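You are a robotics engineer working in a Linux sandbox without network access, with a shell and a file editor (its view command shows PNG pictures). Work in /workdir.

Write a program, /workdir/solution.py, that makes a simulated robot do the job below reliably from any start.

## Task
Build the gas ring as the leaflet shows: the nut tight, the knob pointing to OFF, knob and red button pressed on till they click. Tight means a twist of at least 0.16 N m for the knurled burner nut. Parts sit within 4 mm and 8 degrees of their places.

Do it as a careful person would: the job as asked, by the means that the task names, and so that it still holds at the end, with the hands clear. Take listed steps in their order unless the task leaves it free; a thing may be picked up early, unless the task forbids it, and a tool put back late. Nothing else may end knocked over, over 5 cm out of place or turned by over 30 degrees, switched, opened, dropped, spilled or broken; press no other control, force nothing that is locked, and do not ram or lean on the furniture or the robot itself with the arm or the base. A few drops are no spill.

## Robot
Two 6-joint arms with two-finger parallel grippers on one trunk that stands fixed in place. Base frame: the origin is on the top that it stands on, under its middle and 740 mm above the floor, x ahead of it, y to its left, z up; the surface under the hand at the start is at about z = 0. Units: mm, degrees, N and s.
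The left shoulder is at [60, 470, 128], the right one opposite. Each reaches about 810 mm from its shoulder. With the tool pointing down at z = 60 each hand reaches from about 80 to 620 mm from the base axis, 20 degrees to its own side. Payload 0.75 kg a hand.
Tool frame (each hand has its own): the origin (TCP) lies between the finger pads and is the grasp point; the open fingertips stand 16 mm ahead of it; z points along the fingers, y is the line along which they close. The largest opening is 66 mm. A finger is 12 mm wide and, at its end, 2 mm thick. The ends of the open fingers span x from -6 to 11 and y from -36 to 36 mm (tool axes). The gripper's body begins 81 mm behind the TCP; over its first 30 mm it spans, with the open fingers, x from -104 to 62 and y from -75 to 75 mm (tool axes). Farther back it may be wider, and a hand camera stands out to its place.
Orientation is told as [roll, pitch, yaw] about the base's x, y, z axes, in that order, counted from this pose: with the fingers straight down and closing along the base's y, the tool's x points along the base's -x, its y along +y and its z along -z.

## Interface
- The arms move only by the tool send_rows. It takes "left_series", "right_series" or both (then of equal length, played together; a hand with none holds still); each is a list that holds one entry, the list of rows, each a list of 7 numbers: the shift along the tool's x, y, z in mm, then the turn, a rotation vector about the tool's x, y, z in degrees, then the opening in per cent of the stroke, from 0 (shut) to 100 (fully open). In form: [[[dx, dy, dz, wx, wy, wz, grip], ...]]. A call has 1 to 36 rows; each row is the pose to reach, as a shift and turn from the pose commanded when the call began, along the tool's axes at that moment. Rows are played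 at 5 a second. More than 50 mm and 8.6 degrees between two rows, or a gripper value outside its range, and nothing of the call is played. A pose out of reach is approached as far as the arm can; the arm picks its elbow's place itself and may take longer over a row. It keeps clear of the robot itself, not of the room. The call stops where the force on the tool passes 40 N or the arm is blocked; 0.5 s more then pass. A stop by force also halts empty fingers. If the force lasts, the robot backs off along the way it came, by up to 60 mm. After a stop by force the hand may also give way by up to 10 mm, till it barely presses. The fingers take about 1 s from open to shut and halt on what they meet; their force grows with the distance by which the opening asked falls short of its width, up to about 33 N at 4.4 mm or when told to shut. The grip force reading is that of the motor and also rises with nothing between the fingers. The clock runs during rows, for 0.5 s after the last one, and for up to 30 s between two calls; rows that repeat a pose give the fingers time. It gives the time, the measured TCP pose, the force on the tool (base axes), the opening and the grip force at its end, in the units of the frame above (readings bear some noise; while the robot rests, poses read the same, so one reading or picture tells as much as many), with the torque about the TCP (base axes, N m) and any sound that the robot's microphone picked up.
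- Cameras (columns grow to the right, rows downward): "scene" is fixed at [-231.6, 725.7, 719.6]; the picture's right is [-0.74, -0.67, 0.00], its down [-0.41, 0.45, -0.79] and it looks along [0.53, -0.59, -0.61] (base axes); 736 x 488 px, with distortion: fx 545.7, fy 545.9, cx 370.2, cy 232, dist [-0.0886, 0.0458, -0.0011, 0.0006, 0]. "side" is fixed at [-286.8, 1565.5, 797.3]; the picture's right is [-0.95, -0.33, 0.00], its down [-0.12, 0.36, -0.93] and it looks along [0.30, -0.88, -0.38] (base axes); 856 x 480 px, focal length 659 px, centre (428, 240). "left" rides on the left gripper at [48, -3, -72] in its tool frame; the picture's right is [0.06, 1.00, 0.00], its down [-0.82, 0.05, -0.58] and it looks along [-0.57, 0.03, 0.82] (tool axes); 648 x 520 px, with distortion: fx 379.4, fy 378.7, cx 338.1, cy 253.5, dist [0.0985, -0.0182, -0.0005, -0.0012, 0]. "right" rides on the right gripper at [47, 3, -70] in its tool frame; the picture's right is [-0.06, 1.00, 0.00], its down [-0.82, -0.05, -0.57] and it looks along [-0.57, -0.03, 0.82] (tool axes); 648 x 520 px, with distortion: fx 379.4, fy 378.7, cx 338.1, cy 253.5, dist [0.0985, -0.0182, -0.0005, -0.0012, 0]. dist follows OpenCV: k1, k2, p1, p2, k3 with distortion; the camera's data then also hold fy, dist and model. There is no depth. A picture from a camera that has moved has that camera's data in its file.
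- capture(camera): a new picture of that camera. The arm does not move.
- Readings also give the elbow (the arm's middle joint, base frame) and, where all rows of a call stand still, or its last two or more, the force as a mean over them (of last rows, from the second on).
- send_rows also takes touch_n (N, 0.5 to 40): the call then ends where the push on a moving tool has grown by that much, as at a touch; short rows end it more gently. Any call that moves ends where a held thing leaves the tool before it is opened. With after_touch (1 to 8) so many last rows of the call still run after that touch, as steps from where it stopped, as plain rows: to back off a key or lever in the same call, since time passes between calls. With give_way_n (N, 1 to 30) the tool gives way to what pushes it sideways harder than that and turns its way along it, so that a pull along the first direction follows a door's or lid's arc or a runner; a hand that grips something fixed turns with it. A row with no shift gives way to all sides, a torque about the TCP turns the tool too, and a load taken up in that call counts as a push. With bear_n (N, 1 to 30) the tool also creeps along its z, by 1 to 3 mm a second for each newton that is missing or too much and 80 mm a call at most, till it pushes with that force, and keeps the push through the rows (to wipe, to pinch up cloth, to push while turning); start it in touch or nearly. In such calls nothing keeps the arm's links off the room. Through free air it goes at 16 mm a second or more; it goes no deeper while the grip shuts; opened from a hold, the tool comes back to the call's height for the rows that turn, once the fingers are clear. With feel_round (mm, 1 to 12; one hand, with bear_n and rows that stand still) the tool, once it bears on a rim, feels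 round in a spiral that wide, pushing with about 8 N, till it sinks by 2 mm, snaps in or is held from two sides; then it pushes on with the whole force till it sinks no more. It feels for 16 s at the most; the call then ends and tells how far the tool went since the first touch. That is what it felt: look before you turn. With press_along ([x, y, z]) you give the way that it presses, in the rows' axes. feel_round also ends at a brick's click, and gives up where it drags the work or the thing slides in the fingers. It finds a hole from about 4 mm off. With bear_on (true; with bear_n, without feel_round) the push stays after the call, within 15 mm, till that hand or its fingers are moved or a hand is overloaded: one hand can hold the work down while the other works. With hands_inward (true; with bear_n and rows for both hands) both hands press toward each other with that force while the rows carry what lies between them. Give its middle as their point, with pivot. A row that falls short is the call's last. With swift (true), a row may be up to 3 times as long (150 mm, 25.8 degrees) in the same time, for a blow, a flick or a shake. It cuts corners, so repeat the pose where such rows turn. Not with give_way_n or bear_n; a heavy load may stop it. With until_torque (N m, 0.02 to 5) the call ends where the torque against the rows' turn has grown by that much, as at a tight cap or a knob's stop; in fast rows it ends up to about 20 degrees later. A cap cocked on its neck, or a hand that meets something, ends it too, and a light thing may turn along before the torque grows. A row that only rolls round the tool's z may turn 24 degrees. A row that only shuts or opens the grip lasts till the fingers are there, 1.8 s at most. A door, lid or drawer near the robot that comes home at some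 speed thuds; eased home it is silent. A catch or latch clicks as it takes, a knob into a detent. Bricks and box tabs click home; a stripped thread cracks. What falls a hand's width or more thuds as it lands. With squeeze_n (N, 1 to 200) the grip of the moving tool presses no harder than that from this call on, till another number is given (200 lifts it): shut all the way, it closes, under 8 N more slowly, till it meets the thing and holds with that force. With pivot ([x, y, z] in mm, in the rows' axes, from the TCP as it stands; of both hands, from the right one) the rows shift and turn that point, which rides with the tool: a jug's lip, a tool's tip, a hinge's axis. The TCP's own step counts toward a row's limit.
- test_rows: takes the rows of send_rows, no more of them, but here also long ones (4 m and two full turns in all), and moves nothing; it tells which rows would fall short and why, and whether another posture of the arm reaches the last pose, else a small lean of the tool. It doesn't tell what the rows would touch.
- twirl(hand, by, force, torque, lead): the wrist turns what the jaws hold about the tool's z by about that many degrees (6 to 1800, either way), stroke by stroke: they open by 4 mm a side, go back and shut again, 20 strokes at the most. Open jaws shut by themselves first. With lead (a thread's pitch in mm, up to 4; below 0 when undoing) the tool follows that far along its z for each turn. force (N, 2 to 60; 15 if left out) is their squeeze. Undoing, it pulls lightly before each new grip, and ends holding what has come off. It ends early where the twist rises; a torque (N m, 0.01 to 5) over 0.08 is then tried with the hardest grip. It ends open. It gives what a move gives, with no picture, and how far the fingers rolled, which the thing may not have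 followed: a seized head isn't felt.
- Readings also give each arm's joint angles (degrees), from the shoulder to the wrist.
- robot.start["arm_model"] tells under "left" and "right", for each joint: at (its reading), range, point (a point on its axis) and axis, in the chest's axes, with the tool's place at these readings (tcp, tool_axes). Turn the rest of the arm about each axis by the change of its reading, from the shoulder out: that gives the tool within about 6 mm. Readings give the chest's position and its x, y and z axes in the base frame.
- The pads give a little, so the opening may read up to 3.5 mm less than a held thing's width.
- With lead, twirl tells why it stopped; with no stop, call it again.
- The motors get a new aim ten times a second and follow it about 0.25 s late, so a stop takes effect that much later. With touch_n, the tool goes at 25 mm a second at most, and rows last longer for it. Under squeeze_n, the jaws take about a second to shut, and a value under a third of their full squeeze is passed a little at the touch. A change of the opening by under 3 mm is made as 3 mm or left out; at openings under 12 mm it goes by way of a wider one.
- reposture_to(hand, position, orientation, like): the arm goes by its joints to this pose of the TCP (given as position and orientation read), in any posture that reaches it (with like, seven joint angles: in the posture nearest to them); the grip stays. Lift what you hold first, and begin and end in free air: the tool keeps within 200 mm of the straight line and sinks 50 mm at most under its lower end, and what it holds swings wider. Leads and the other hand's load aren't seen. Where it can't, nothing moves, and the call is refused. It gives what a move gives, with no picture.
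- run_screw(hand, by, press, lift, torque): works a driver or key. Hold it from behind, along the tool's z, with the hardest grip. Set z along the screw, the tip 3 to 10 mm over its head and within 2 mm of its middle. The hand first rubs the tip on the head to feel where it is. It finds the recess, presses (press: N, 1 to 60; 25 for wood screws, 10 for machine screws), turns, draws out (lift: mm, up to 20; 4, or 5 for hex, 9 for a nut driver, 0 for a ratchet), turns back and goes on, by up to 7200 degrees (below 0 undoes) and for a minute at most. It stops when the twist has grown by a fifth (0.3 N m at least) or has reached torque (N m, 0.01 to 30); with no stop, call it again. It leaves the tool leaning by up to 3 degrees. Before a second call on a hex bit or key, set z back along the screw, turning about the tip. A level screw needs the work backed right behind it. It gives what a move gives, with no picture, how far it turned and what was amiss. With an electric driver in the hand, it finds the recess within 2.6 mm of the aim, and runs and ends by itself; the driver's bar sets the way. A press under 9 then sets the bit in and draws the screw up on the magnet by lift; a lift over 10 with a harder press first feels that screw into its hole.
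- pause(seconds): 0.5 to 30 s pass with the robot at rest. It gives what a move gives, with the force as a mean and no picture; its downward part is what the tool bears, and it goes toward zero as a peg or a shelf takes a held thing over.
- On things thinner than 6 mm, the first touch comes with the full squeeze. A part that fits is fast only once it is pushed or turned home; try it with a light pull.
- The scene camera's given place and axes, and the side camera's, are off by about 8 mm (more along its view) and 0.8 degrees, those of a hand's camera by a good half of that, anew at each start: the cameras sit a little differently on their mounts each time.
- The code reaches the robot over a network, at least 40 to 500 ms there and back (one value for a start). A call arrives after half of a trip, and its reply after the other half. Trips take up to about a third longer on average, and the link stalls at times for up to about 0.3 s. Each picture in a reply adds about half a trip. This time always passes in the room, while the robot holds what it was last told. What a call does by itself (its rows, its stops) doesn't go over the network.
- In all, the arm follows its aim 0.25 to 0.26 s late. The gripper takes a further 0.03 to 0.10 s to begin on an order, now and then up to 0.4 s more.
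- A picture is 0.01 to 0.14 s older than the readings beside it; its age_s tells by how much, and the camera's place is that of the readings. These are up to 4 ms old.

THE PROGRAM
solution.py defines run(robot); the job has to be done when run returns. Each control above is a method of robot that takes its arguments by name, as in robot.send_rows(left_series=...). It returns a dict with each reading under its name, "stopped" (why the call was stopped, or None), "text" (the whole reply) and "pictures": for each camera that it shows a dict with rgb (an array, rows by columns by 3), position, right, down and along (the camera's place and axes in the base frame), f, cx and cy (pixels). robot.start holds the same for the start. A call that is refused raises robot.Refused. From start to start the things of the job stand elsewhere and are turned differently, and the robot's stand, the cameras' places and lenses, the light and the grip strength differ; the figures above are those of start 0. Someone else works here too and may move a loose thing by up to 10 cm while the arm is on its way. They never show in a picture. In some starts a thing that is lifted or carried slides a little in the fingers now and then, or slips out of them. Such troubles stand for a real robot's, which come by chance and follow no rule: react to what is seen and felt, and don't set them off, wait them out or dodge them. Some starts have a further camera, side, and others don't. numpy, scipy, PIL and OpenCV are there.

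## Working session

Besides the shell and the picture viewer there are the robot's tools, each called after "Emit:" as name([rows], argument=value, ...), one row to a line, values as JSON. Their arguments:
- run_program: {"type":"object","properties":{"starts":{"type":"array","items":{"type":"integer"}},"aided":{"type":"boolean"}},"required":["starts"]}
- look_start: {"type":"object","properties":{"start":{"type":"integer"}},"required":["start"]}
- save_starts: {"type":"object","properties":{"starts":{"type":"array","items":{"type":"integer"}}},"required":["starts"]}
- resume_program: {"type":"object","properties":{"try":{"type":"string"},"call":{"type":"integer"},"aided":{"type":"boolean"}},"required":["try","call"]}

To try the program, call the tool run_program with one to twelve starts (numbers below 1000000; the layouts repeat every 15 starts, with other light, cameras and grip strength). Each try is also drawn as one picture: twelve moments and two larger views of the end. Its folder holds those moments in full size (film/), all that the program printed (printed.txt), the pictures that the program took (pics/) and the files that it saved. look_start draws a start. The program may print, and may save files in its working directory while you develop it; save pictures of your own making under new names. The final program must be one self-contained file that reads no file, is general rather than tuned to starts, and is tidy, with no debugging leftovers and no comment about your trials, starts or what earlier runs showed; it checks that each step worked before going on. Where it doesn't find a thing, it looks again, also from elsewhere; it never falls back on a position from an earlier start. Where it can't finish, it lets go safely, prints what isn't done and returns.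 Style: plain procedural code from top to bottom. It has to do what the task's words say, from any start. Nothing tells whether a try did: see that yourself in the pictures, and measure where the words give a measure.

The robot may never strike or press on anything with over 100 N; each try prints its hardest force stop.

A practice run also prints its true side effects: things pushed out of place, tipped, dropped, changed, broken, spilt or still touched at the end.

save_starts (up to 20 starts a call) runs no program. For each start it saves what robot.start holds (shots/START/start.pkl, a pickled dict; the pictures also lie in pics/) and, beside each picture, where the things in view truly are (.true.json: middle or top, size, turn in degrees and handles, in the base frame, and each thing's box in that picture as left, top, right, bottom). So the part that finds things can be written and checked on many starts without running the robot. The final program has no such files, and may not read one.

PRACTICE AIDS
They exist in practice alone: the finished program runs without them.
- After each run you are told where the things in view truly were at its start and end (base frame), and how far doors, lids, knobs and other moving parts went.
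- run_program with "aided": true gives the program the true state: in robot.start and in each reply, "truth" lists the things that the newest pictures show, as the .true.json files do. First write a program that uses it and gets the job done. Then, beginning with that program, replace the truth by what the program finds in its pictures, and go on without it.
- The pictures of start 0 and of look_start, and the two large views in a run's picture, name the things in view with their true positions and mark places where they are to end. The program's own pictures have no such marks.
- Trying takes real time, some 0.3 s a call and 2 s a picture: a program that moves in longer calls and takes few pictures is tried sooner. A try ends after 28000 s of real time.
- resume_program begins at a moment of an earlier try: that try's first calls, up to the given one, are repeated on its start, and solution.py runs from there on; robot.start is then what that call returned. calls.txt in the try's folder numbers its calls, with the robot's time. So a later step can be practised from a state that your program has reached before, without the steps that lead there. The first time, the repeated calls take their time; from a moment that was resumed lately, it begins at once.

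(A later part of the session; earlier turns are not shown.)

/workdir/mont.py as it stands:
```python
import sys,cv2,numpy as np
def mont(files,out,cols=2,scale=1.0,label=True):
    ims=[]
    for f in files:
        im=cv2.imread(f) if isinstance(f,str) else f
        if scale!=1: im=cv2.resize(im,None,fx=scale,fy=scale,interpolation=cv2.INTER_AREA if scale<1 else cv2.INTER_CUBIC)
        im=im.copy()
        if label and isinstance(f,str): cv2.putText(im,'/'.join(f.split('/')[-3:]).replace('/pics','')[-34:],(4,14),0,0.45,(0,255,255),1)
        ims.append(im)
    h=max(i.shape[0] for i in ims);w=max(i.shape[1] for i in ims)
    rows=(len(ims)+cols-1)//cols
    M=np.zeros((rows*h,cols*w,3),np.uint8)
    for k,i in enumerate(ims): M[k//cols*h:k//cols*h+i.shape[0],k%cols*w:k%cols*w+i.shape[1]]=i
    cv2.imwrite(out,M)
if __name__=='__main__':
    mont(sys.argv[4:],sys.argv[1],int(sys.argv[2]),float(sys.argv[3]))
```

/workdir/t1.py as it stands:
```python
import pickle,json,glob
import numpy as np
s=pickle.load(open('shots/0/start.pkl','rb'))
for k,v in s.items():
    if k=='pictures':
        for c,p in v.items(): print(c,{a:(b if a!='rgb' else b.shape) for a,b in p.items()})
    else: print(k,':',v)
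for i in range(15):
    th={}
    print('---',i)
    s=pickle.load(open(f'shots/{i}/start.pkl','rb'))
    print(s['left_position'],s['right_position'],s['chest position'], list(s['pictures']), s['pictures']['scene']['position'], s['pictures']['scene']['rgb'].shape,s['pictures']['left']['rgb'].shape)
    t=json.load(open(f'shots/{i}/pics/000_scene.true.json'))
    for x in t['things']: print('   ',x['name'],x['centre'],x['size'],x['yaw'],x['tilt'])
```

View /workdir/v/a.png

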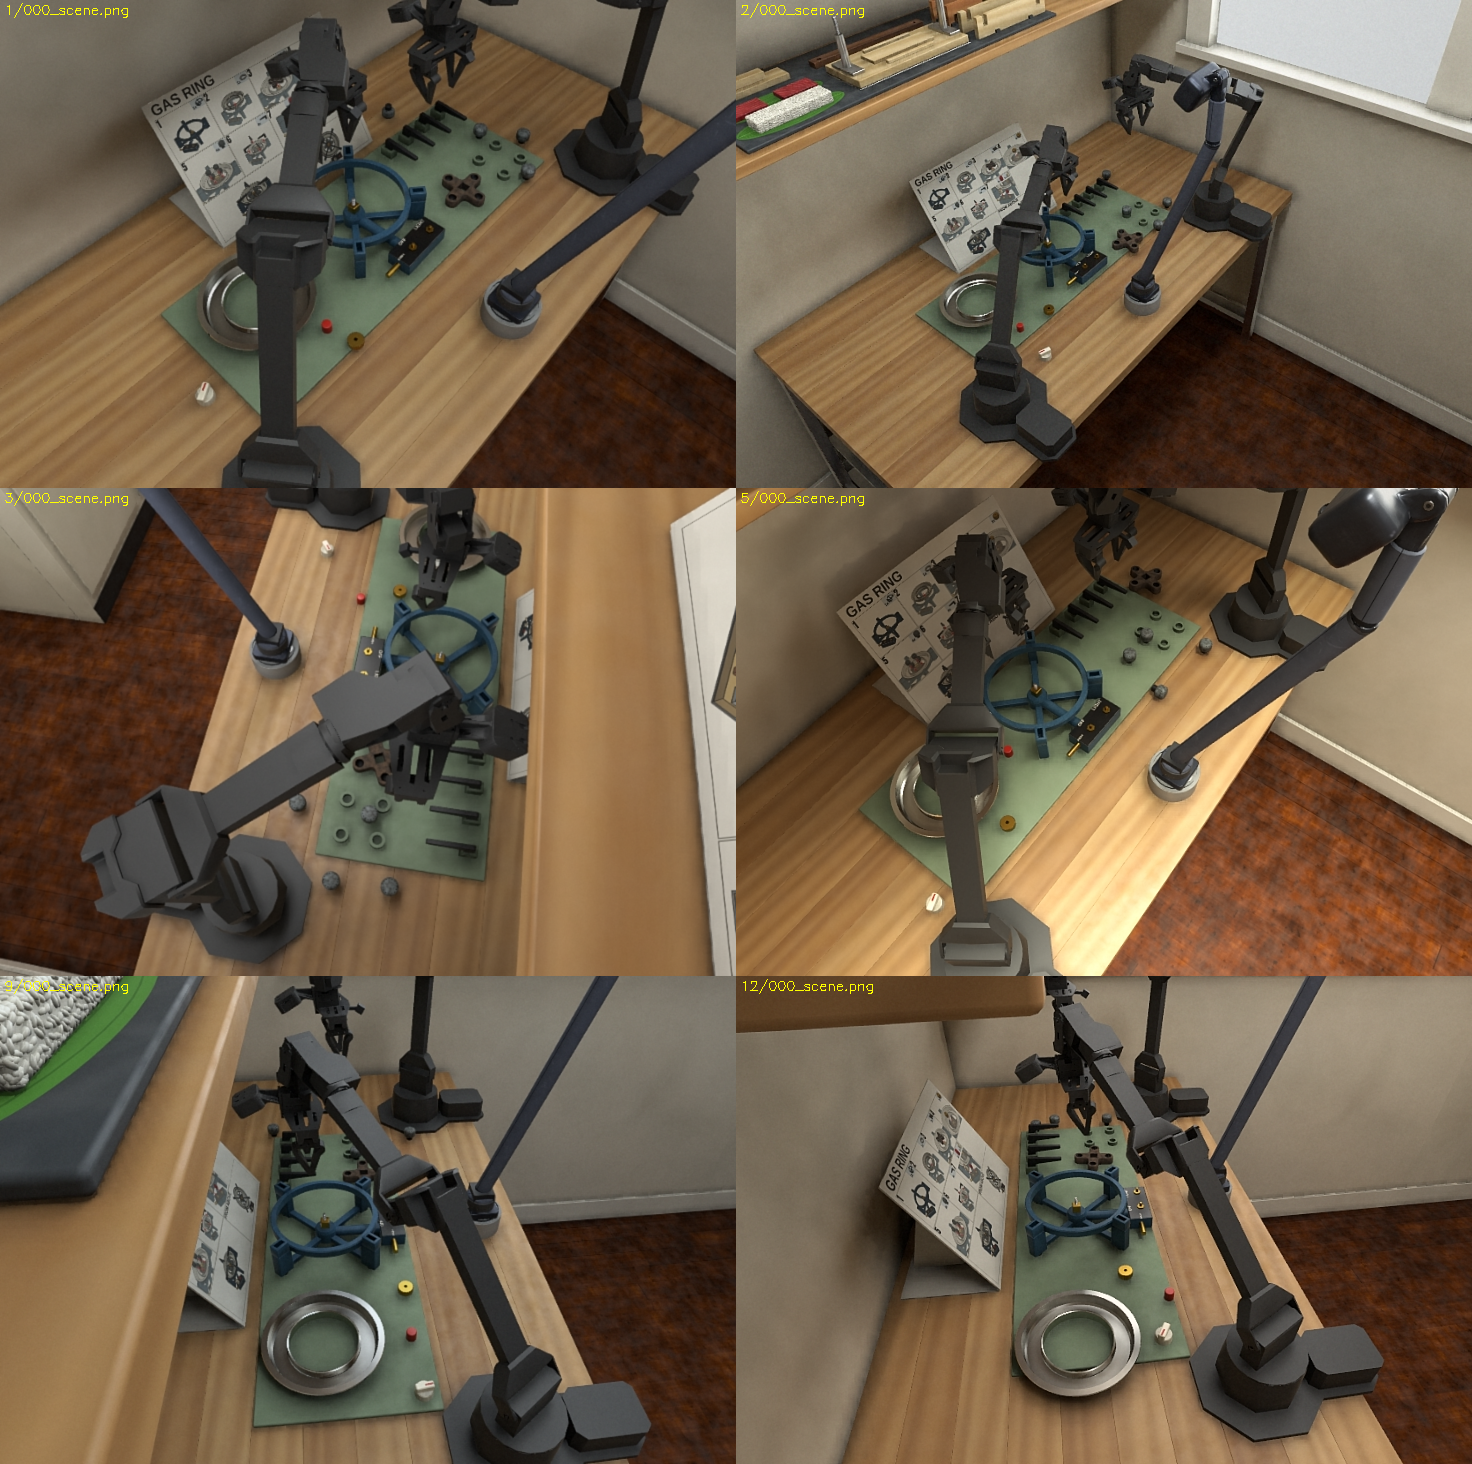

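View /workdir/v/b.png

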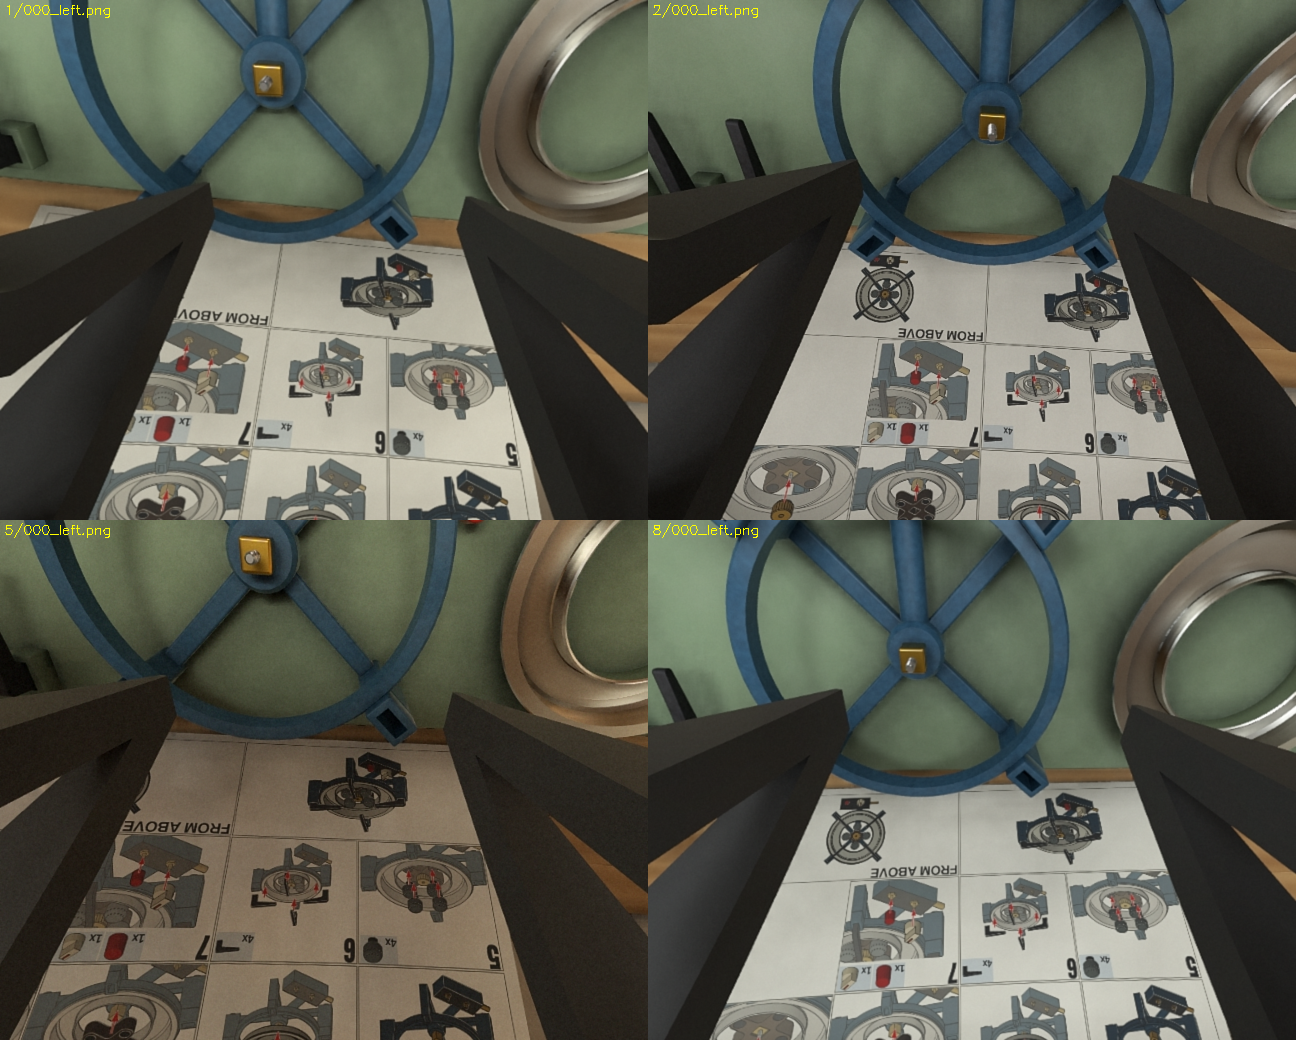

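```bash
cd /workdir; cat > solution.py <<'E'
import numpy as np, pickle, os, sys, time
from scipy.spatial.transform import Rotation as Rot
R0=np.diag([-1.,1,-1])
def rpy(o): return Rot.from_euler('xyz',o,degrees=True).as_matrix()@R0
def run(robot):
    print(os.getcwd(), sys.path, os.listdir('.'), os.cpu_count(), os.path.exists('/workdir/t1.py'))
    print([a for a in dir(robot) if not a.startswith('_')])
    st={'last':robot.start}
    cmd={h:(np.array(robot.start[h+'_position']),rpy(robot.start[h+'_orientation'])) for h in('left','right')}
    def move(h,p,R,g=100,**kw):
        p0,Ra=cmd[h]
        d=Ra.T@(np.array(p)-p0); w=Rot.from_matrix(Ra.T@R).as_rotvec(degrees=True)
        n=int(max(np.ceil(np.linalg.norm(d)/30),np.ceil(np.linalg.norm(w)/7),1))
        rows=[[*(d*k/n),*(w*k/n),g] for k in list(range(1,n+1))+[n]]
        rows=[[float(x) for x in r] for r in rows]
        r=robot.send_rows(**{h+'_series':[rows]},**kw)
        cmd[h]=(np.array(p,float),R)
        print('cmd',p,'->',r[h+'_position'],r[h+'_orientation'],r['stopped'],list(r['pictures']),r['clock'])
        return r
    r=move('left',[300,150,300],rpy([0,-20,0]));print(r['text']);print(r.keys())
    r=robot.capture(camera='left');print(r['text']);print(r.keys())
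    for p,o in [([400,150,260],[0,-15,0]),([400,50,260],[0,-15,0]),([400,-40,260],[0,-15,0]),([360,130,170],[0,-15,0]),([360,20,170],[0,-15,0]),([360,-60,170],[0,-15,0]),([300,20,250],[0,35,0]),([220,20,200],[0,30,0])]:
        r=move('left',p,rpy(o))
        r=robot.capture(camera='left')
E
```

```text
(no output)
```

Emit:
run_program(starts=[2], aided=true)

```text
start 2: the program ran to its end; ended at 17 s after 18 calls; force stops 0; side effects: none; picture: runs/002_start2/film.png
truly, at the start (base frame, mm): gas ring stand middle [302.0, 20.0, 48.0], turned -90.0 degrees; steel drip ring middle [342.0, 285.0, 21.0], turned -90.0 degrees; burner cross middle [177.0, -168.0, 18.0], turned 68.0 degrees; burner head middle [191.0, -400.0, 17.0], turned -58.0 degrees; burner head middle [262.0, -275.0, 25.0], turned -90.0 degrees; burner head middle [147.0, -286.0, 17.0], turned -8.0 degrees; burner head middle [446.0, -403.0, 17.0], turned -122.0 degrees; pan support middle [388.0, -160.0, 28.0], turned 0.0 degrees; pan support middle [388.0, -218.0, 29.0], turned 0.0 degrees; pan support middle [388.0, -276.0, 29.0], turned 0.0 degrees; pan support middle [388.0, -334.0, 29.0], turned 0.0 degrees; knurled burner nut middle [172.0, 189.0, 16.0], turned 87.0 degrees; gas knob middle [81.0, 304.0, 13.0], turned -20.0 degrees; igniter button middle [189.0, 282.0, 18.0], turned -90.0 degrees; green parts board middle [307.0, 20.0, 14.0], turned -90.0 degrees; gas ring leaflet middle [577.0, 26.0, 133.0], turned -91.0 degrees
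truly, at the end (base frame, mm): gas ring stand middle [302.0, 20.0, 48.0], turned -90.0 degrees; steel drip ring middle [342.0, 285.0, 21.0], turned -90.0 degrees; burner cross middle [177.0, -168.0, 18.0], turned 68.0 degrees; burner head middle [191.0, -400.0, 17.0], turned -58.0 degrees; burner head middle [262.0, -275.0, 25.0], turned -90.0 degrees; burner head middle [147.0, -286.0, 17.0], turned -8.0 degrees; burner head middle [446.0, -403.0, 17.0], turned -122.0 degrees; pan support middle [388.0, -160.0, 28.0], turned 0.0 degrees; pan support middle [388.0, -218.0, 29.0], turned 0.0 degrees; pan support middle [388.0, -276.0, 29.0], turned 0.0 degrees; pan support middle [388.0, -334.0, 29.0], turned 0.0 degrees; knurled burner nut middle [172.0, 189.0, 16.0], turned 87.0 degrees; gas knob middle [81.0, 304.0, 13.0], turned -20.0 degrees; igniter button middle [189.0, 282.0, 18.0], turned -90.0 degrees; green parts board middle [307.0, 20.0, 14.0], turned -90.0 degrees; gas ring leaflet middle [577.0, 26.0, 133.0], turned -91.0 degrees
['Refused', 'start']
cmd [300, 150, 300] -> [298.5, 146.5, 295.1] [0.6, -19.2, 0.0] None [] 1.8
clock: 1.8
left_position: [298.5, 146.5, 295.1]
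left_orientation: [0.6, -19.2, 0.0]
left_wrist_force: [3.1, -6.2, 3.0]
left_torque: [0.07, 0.1, 0.05]
left_grip_width: 66.0
left_grasp_force: 0.0
left_joint angles: [62.0, 2.8, 0.0, 75.9, -17.1, 92.4, 59.9]
left_elbow: [95.0, 404.0, 425.0]
right_position: [300.8, -363.5, 285.1]
right_orientation: [-0.3, 0.6, 0.1]
right_wrist_force: [-1.4, -0.6, -3.0]
right_torque: [0.05, -0.09, -0.01]
right_grip_width: 66.0
right_grasp_force: 0.1
right_joint angles: [23.9, -16.8, 0.0, 96.7, -0.1, 100.8, 23.8]
right_elbow: [33.1, -482.0, 431.9]
left joints allow a turn about the tool's z of: [230.0, -110.0]
chest position: [0.0, 0.0, 128.1]
chest axes: [[1.0, 0.0, 0.0], [0.0, 1.0, 0.0], [0.0, 0.0, 1.0]]
dict_keys(['stopped', 'text', 'clock', 'left_position', 'left_orientation', 'left_wrist_force', 'left_torque', 'left_grip_width', 'left_grasp_force', 'left_joint angles', 'left_elbow', 'right_position', 'right_orientation', 'right_wrist_force', 'right_torque', 'right_grip_width', 'right_grasp_force', 'right_joint angles', 'right_elbow', "left joints allow a turn about the tool's z of", 'chest position', 'chest axes', 'truth', 'pictures'])
taken
dict_keys(['stopped', 'text', 'taken', 'truth', 'pictures'])
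cmd [400, 150, 260] -> [396.3, 154.2, 262.8] [-0.5, -15.0, 0.2] None [] 3.6
cmd [400, 50, 260] -> [399.6, 53.2, 264.2] [-0.6, -14.9, 0.1] None [] 5.6
cmd [400, -40, 260] -> [399.7, 49.4, 264.0] [-0.7, -14.9, 0.4] None [] 6.7
cmd [360, 130, 170] -> [361.4, 214.1, 164.5] [0.2, -14.2, 0.0] None [] 9.3
cmd [360, 20, 170] -> [358.3, 108.2, 173.9] [-0.6, -14.9, 0.1] None [] 11.0
cmd [360, -60, 170] -> [358.5, 30.8, 175.3] [-0.5, -14.9, 0.1] None [] 12.6
cmd [300, 20, 250] -> [299.0, 106.1, 253.4] [-1.2, 34.4, -0.6] None [] 15.2
cmd [220, 20, 200] -> [222.4, 105.8, 192.6] [0.5, 30.5, 0.4] None [] 17.0
```

```bash
cd /workdir; ls runs/002_start2 runs/002_start2/pics; cat runs/002_start2/calls.txt; cat runs/002_start2/pics/00*left.json | head -5; python3 mont.py v/a.png 3 1 $(ls runs/002_start2/pics/*left.png | tail -9)
```

```text
runs/002_start2:
calls.txt
film
film.png
pics
printed.txt
solution.py

runs/002_start2/pics:
000_left.json
000_left.png
000_right.json
000_right.png
000_scene.json
000_scene.png
000_side.json
000_side.png
002_left.json
002_left.png
004_left.json
004_left.png
007_left.json
007_left.png
009_left.json
009_left.png
011_left.json
011_left.png
014_left.json
014_left.png
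016_left.json
016_left.png
018_left.json
018_left.png
021_left.json
021_left.png
1 1.8 s send_rows
2 1.9 s capture
3 3.6 s send_rows
4 3.7 s capture
5 5.6 s send_rows
6 5.7 s capture
7 6.7 s send_rows
8 6.8 s capture
9 9.3 s send_rows
10 9.4 s capture
11 11.0 s send_rows
12 11.2 s capture
13 12.6 s send_rows
14 12.7 s capture
15 15.2 s send_rows
16 15.3 s capture
17 17.0 s send_rows
18 17.1 s capture
{"position": [242.3, 20.0, 315.3], "right": [-0.0608, 0.998, 0.0157], "down": [0.8218, 0.0412, 0.5683], "along": [0.5665, 0.0474, -0.8227], "f": 379.4, "cx": 338.1, "cy": 253.5, "fy": 378.7, "dist": [0.0985, -0.0182, -0.0005, -0.0012, 0], "model": "radial", "age_s": 0.109}{"position": [230.0, 143.1, 346.9], "right": [-0.0608, 0.9981, -0.0102], "down": [0.5831, 0.0438, 0.8112], "along": [0.8102, 0.0433, -0.5846], "f": 379.4, "cx": 338.1, "cy": 253.5, "fy": 378.7, "dist": [0.0985, -0.0182, -0.0005, -0.0012, 0], "model": "radial", "age_s": 0.124}{"position": [331.9, 151.6, 320.0], "right": [-0.0602, 0.9979, -0.0243], "down": [0.6413, 0.0573, 0.7651], "along": [0.765, 0.0305, -0.6434], "f": 379.4, "cx": 338.1, "cy": 253.5, "fy": 378.7, "dist": [0.0985, -0.0182, -0.0005, -0.0012, 0], "model": "radial", "age_s": 0.124}{"position": [335.1, 50.4, 320.9], "right": [-0.0585, 0.998, -0.0243], "down": [0.6431, 0.0563, 0.7638], "along": [0.7636, 0.0291, -0.6451], "f": 379.4, "cx": 338.1, "cy": 253.5, "fy": 378.7, "dist": [0.0985, -0.0182, -0.0005, -0.0012, 0], "model": "radial", "age_s": 0.126}{"position": [335.2, 46.6, 321.0], "right": [-0.0637, 0.9976, -0.0263], "down": [0.6422, 0.0612, 0.7641], "along": [0.7639, 0.0318, -0.6446], "f": 379.4, "cx": 338.1, "cy": 253.5, "fy": 378.7, "dist": [0.0985, -0.0182, -0.0005, -0.0012, 0], "model": "radial", "age_s": 0.101}
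```

View /workdir/v/a.png

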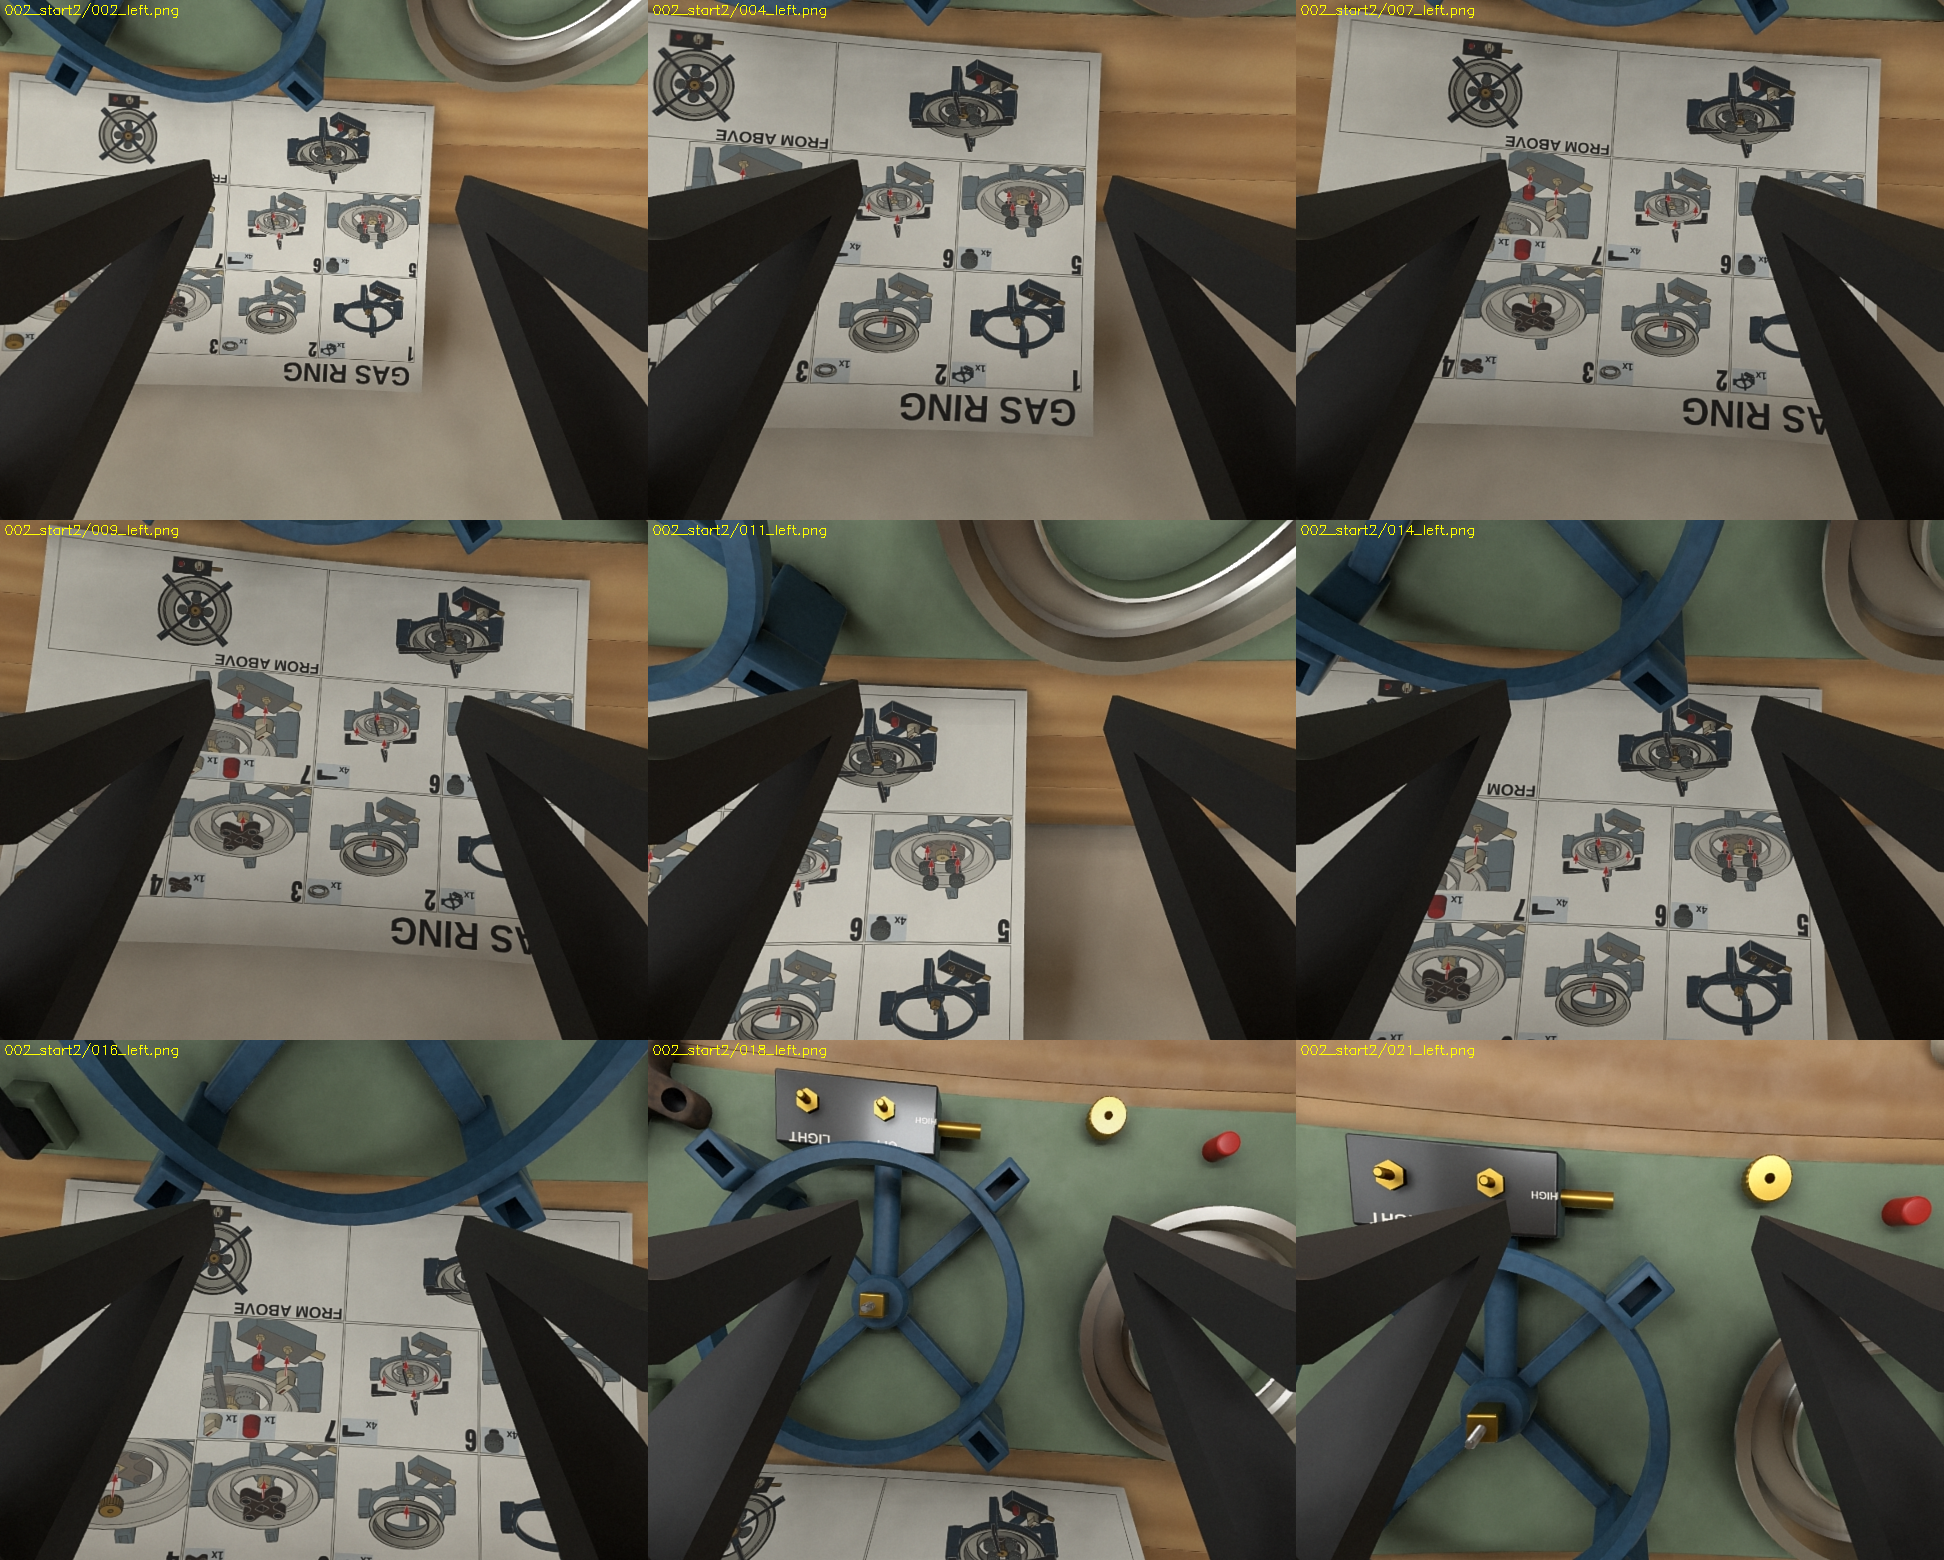

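```bash
cd /workdir; python3 -c "
import cv2
from mont import mont
P='runs/002_start2/pics/'
def c(f,x0,y0,x1,y1,s):
    im=cv2.imread(P+f)[y0:y1,x0:x1][::-1,::-1]
    return cv2.resize(im,None,fx=s,fy=s,interpolation=cv2.INTER_CUBIC)
mont([c('009_left.png',140,25,260,155,4),c('016_left.png',140,280,440,520,2.4),c('011_left.png',200,170,380,420,2.3),c('014_left.png',130,390,470,520,2.2)],'v/a.png',2)
"
```

```text
(no output)
```

View /workdir/v/a.png

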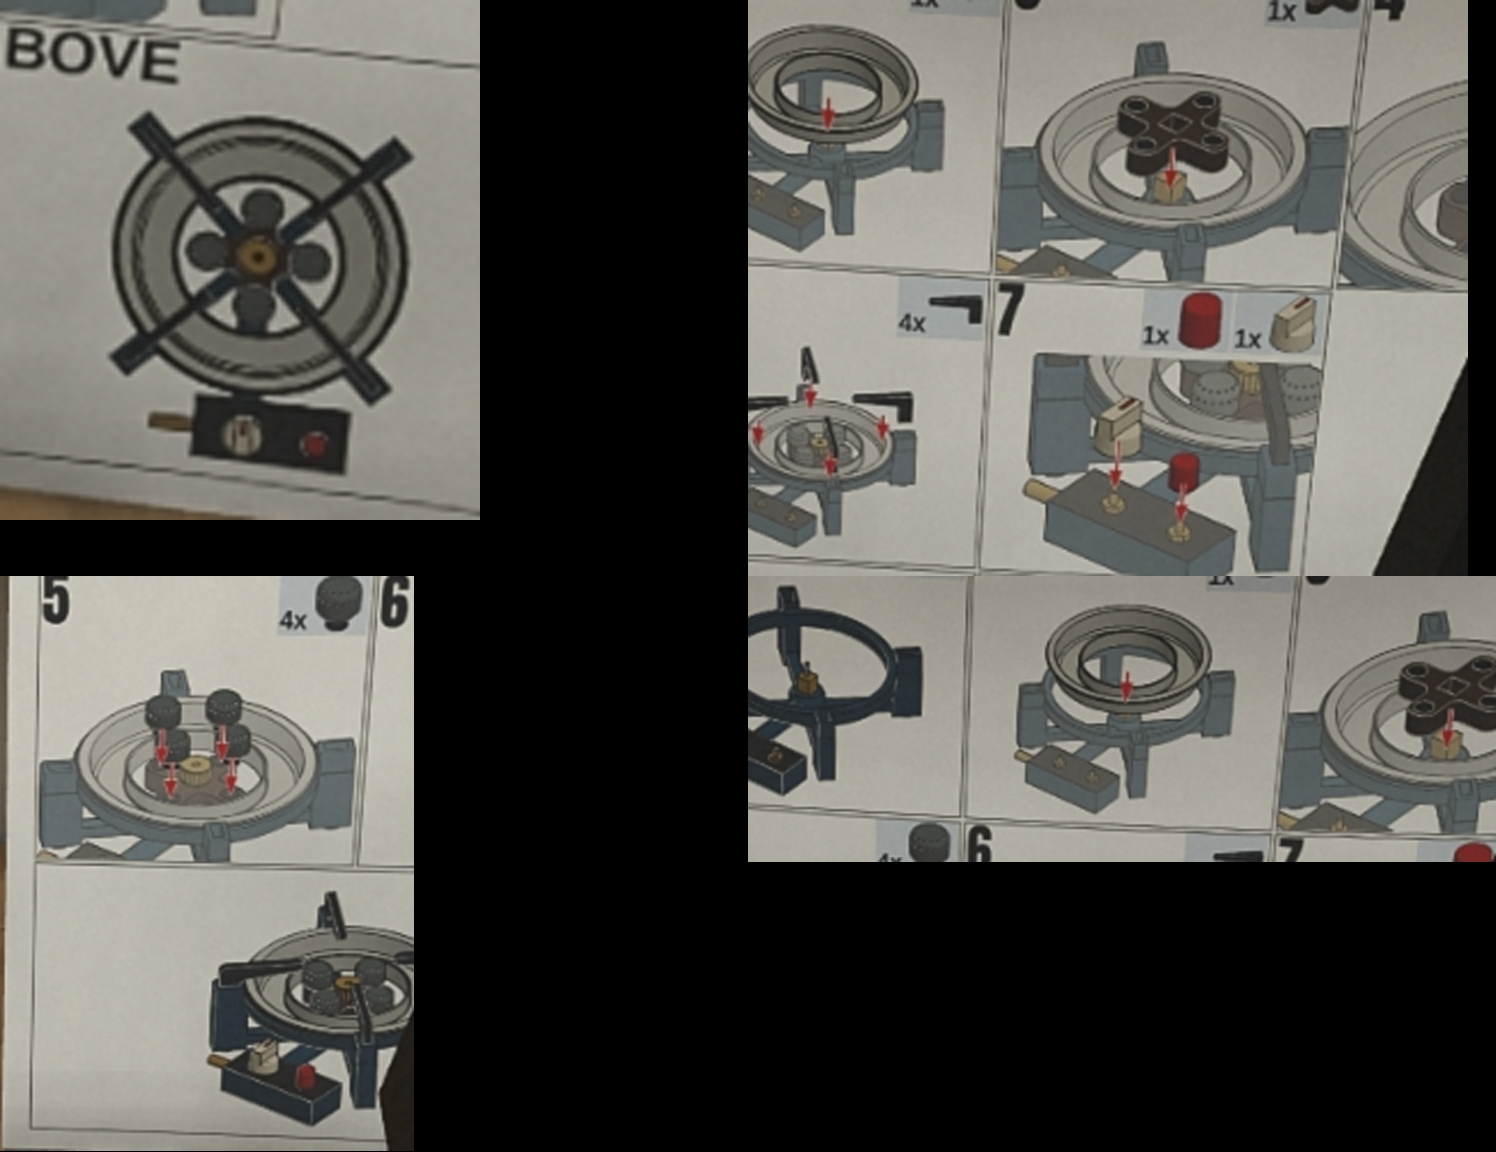

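Emit:
look_start(start=9)

```text
clock: 0.0
left_position: [351.0, 51.1, 243.2]
left_orientation: [0.7, 0.5, -0.1]
left_wrist_force: [0.7, -0.9, 0.7]
left_torque: [0.0, -0.04, 0.0]
left_grip_width: 66.0
left_grasp_force: 0.1
left_joint angles: [55.2, 40.9, 0.0, 23.9, 0.0, 116.0, 55.1]
left_elbow: [197.9, 272.0, 316.1]
right_position: [280.3, -217.7, 313.4]
right_orientation: [-0.6, 0.4, 0.0]
right_wrist_force: [-0.6, -0.5, 0.4]
right_torque: [0.0, -0.01, 0.02]
right_grip_width: 66.0
right_grasp_force: 0.1
right_joint angles: [49.0, -1.9, 0.0, 75.8, -0.1, 106.8, 48.9]
right_elbow: [92.0, -433.0, 429.9]
chest position: [-0.1, -0.0, 128.0]
chest axes: [[1.0, -0.0002, 0.0], [0.0002, 1.0, 0.0], [0.0, 0.0, 1.0]]
pictures: runs/003_start9/pics/000_scene.png, runs/003_start9/pics/000_right.png, runs/003_start9/pics/000_left.png, runs/003_start9/pics/000_side.png
```

```bash
cd /workdir
cat > dev.py <<'E'
import numpy as np, pickle, os, sys, time
from scipy.spatial.transform import Rotation as Rot
R0=np.diag([-1.,1,-1])
def rpy(o): return Rot.from_euler('xyz',o,degrees=True).as_matrix()@R0
def rv(v): return Rot.from_rotvec(v,degrees=True).as_matrix()
def ori(az,tilt=0,roll=0):
    "tool leaning outward by tilt toward azimuth az (camera behind), then rolled about its z"
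    return rv([0,0,az])@rv([0,-tilt,0])@R0@rv([0,0,roll])
SH={'left':np.array([60,470,128.]),'right':np.array([60,-470,128.])}
def azim(h,p): return np.degrees(np.arctan2(p[1]-SH[h][1],p[0]-60))
class D:
    def __init__(s,robot):
        s.robot=robot; s.last=robot.start; s.log=[]; s.n=0
        s.cmd={h:(np.array(robot.start[h+'_position']),rpy(robot.start[h+'_orientation'])) for h in('left','right')}
        s.g={'left':100,'right':100}
    def meas(s,h): return np.array(s.last[h+'_position']),rpy(s.last[h+'_orientation'])
    def rows(s,h,rows,**kw):
        rows=[[float(x) for x in r] for r in rows]
        r=s.robot.send_rows(**{h+'_series':[rows]},**kw)
        p0,Ra=s.cmd[h]; s.cmd[h]=(p0+Ra@np.array(rows[-1][:3]),Ra@rv(rows[-1][3:6])); s.g[h]=rows[-1][6]
        s.last=r; s.log.append(dict(h=h,cmd=s.cmd[h],r={k:v for k,v in r.items() if k!='pictures'}))
        known=('clock','left_','right_','chest','left joints','right joints')
        ex=[l for l in r['text'].split('\n') if not l.startswith(known)]
        if ex: print('   !!',ex)
        return r
    def move(s,h,p,R,g=None,hold=1,step=30,**kw):
        g=s.g[h] if g is None else g
        p0,Ra=s.cmd[h]
        d=Ra.T@(np.array(p)-p0); w=Rot.from_matrix(Ra.T@R).as_rotvec(degrees=True)
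        n=int(max(np.ceil(np.linalg.norm(d)/step),np.ceil(np.linalg.norm(w)/7),1))
        return s.rows(h,[[*(d*k/n),*(w*k/n),g] for k in list(range(1,n+1))+[n]*hold],**kw)
    def snap(s,h,tag=''):
        r=s.robot.capture(camera=h); pic=r['pictures'][h]
        pickle.dump(dict(pic=pic,h=h,tag=tag,read={k:v for k,v in s.last.items() if k!='pictures'},truth=r.get('truth')),open(f'snap{s.n:03d}.pkl','wb')); s.n+=1
        return pic
    def save(s): pickle.dump(dict(log=s.log,start={k:v for k,v in s.robot.start.items() if k!='pictures'}),open('log.pkl','wb'))
def camlook(h,target,dist,az,elev,spin=0):
    "tool pose whose camera looks at target from dist, looking toward azimuth az, elev degrees from straight down"
    R=ori(az,elev-35)
    if spin:
        ax=R@np.array([-0.57,0,0.82]); R=rv(ax/np.linalg.norm(ax)*spin)@R
    # aim a point a bit above the finger tips in the picture
    dirn=R@np.array([-np.sin(np.radians(18)),0,np.cos(np.radians(18))])
    c=np.array(target)-dirn*dist
    return c-R@np.array([48,0,-72.]),R
E
cat > solution.py <<'E'
import sys; sys.path.insert(0,'/workdir')
from dev import *
def run(robot):
    d=D(robot)
    rng=np.random.default_rng(0)
    for h,sg in(('left',1),('right',-1)):
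        base=np.array([300,sg*150,220.])
        R=ori(azim(h,base),10)
        def go(p,R=R,**kw):
            r=d.move(h,p,R,**kw); pm,Rm=d.meas(h)
            print(h,np.round(np.array(p)-base,1),'err',np.round(pm-p,1),np.round(Rot.from_matrix(Rm@R.T).as_rotvec(degrees=True),1),r[h+'_joint angles'],r[h+'_wrist_force'],r['clock'])
        go(base)
        for ax in range(3):
            for s in [1,2,4,6,8,10,12,10,8,6,4,2,0,-2,-4,0]:
                p=base.copy();p[ax]+=s; go(p)
        r=robot.pause(seconds=5);print(r[h+'_position'],d.last[h+'_position'])
        for k in range(60):
            base=np.array([rng.uniform(150,400),sg*rng.uniform(50,350),rng.uniform(170,250)])
            R=ori(azim(h,base)+rng.uniform(-30,30),rng.uniform(0,30),rng.uniform(-40,40))
            d.move(h,base,R)
            for j in range(2):
                d.move(h,base+rng.normal(size=3)*4,rv(rng.normal(size=3))@R)
        print(robot.test_rows(**{h+'_series':[[[0,0,-20,0,0,0,100],[-900,0,0,0,0,0,100]]]}))
        d.move(h,[300,sg*400,250],ori(0))
    d.save()
E
```

```text
(no output)
```

Emit:
run_program(starts=[9])

```text
start 9: the program ran to its end; ended at 627 s after 464 calls; force stops 0; side effects: none; picture: runs/004_start9/film.png
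truly, at the start (base frame, mm): gas ring stand middle [302.0, 20.0, 48.0], turned -90.0 degrees; steel drip ring middle [342.0, 285.0, 21.0], turned -90.0 degrees; burner cross middle [232.0, -175.0, 18.0], turned -90.0 degrees; burner head middle [93.0, -345.0, 17.0], turned 146.0 degrees; burner head middle [147.0, -245.0, 17.0], turned -23.0 degrees; burner head middle [244.0, -259.0, 25.0], turned 172.0 degrees; burner head middle [458.0, -399.0, 17.0], turned -160.0 degrees; pan support middle [388.0, -160.0, 28.0], turned 0.0 degrees; pan support middle [388.0, -218.0, 29.0], turned 0.0 degrees; pan support middle [388.0, -276.0, 29.0], turned 0.0 degrees; pan support middle [388.0, -334.0, 29.0], turned 0.0 degrees; knurled burner nut middle [184.0, 179.0, 16.0], turned -166.0 degrees; gas knob middle [185.0, 389.0, 21.0], turned 96.0 degrees; igniter button middle [189.0, 282.0, 18.0], turned -90.0 degrees; green parts board middle [307.0, 20.0, 14.0], turned -90.0 degrees; gas ring leaflet middle [580.0, 20.0, 133.0], turned -90.0 degrees
truly, at the end (base frame, mm): gas ring stand middle [302.0, 20.0, 48.0], turned -90.0 degrees; steel drip ring middle [342.0, 285.0, 21.0], turned -90.0 degrees; burner cross middle [232.0, -175.0, 18.0], turned -90.0 degrees; burner head middle [93.0, -345.0, 17.0], turned 146.0 degrees; burner head middle [147.0, -245.0, 17.0], turned -23.0 degrees; burner head middle [244.0, -259.0, 25.0], turned 172.0 degrees; burner head middle [458.0, -399.0, 17.0], turned -160.0 degrees; pan support middle [388.0, -160.0, 28.0], turned 0.0 degrees; pan support middle [388.0, -218.0, 29.0], turned 0.0 degrees; pan support middle [388.0, -276.0, 29.0], turned 0.0 degrees; pan support middle [388.0, -334.0, 29.0], turned 0.0 degrees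; knurled burner nut middle [184.0, 179.0, 16.0], turned -166.0 degrees; gas knob middle [185.0, 389.0, 21.0], turned 96.0 degrees; igniter button middle [189.0, 282.0, 18.0], turned -90.0 degrees
 78.0, -0.3] [-0.1, -0.1, -2.0] 345.8
right [0. 0. 1.] err [ 1.4 -0.4 -7.3] [-0.8  0.4  0.1] [53.0, 1.9, 0.0, 91.0, -0.1, 78.0, -0.3] [-0.1, -1.8, -2.7] 346.8
right [0. 0. 2.] err [ 1.4  0.4 -7. ] [-0.7  0.4  0.2] [53.1, 1.9, 0.0, 90.7, -0.1, 78.3, -0.2] [-1.1, -1.3, -2.6] 347.8
right [0. 0. 4.] err [ 0.9  0.3 -7.9] [-0.8  0.5  0.2] [53.1, 1.9, 0.0, 90.5, -0.1, 78.5, -0.2] [-0.5, -2.1, -3.1] 348.9
right [0. 0. 6.] err [ 1.1  0.4 -6.8] [-0.8  0.5  0.2] [53.1, 1.9, 0.0, 89.9, -0.1, 79.1, -0.2] [-0.4, -2.0, -2.4] 349.9
right [0. 0. 8.] err [ 0.6 -0.1 -8.9] [-0.9  0.6  0.2] [53.1, 1.9, 0.0, 89.9, -0.1, 79.3, -0.2] [0.6, -0.4, -3.6] 350.9
right [ 0.  0. 10.] err [ 0.8  0.4 -8.2] [-0.9  0.5  0.2] [53.1, 1.9, 0.0, 89.4, -0.1, 79.7, -0.2] [-0.9, -2.0, -2.6] 352.1
right [ 0.  0. 12.] err [ 0.5  0.2 -8. ] [-0.9  0.6  0.2] [53.1, 1.9, 0.0, 88.9, -0.1, 80.2, -0.2] [-0.1, -1.4, -3.3] 353.1
right [ 0.  0. 10.] err [ 0.5  0.2 -5.9] [-0.9  0.6  0.2] [53.1, 1.9, 0.0, 88.9, -0.1, 80.3, -0.2] [1.0, -0.1, -2.8] 354.1
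right [0. 0. 8.] err [ 1.4  1.  -3.5] [-0.6  0.3  0.2] [53.1, 1.9, 0.0, 88.9, -0.1, 79.9, -0.2] [1.7, 1.4, 0.0] 355.1
right [0. 0. 6.] err [ 1.6  1.5 -2.8] [-0.5  0.3  0.2] [53.1, 1.9, 0.0, 89.2, -0.1, 79.5, -0.2] [2.6, 3.4, 2.1] 356.1
right [0. 0. 4.] err [ 1.8  1.6 -2.4] [-0.5  0.2  0.2] [53.1, 1.9, 0.0, 89.5, -0.1, 79.1, -0.2] [2.6, 2.0, 2.2] 357.1
right [0. 0. 2.] err [ 1.8  1.4 -2.7] [-0.5  0.2  0.2] [53.1, 1.9, 0.0, 89.9, -0.1, 78.8, -0.2] [1.7, 3.6, 2.8] 358.1
right [0. 0. 0.] err [ 1.5  1.5 -3.1] [-0.5  0.2  0.2] [53.1, 1.9, 0.0, 90.4, -0.1, 78.3, -0.2] [2.1, 3.3, 1.9] 359.1
right [ 0.  0. -2.] err [ 1.8  1.8 -1.6] [-0.4  0.2  0.2] [53.1, 1.9, 0.0, 90.5, -0.1, 78.0, -0.2] [2.2, 2.5, 1.5] 360.1
right [ 0.  0. -4.] err [ 1.6  1.4 -1.8] [-0.5  0.2  0.2] [53.1, 1.9, 0.0, 90.9, -0.1, 77.7, -0.2] [1.3, 3.6, 1.8] 361.0
right [0. 0. 0.] err [ 1.   0.7 -6. ] [-0.7  0.4  0.2] [53.1, 1.9, 0.0, 90.9, -0.1, 78.0, -0.2] [-1.0, -0.7, -2.5] 362.0
[301.0, -149.3, 214.0] [301.0, -149.3, 214.0]
   !! ['right hand out of reach, approached as far as the arm can: row 1 (row 1: the arm is stretched; short by 7.0 mm and 1.0 degrees)']
{'stopped': None, 'text': 'right hand would fall short: row 2 (row 2: the arm is stretched; short by 802.0 mm and 0.0 degrees; no clear posture reaches the last pose from here)', 'right hand would fall short': 'row 2 (row 2: the arm is stretched; short by 802.0 mm and 0.0 degrees; no clear posture reaches the last pose from here)', 'pictures': {}}
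```

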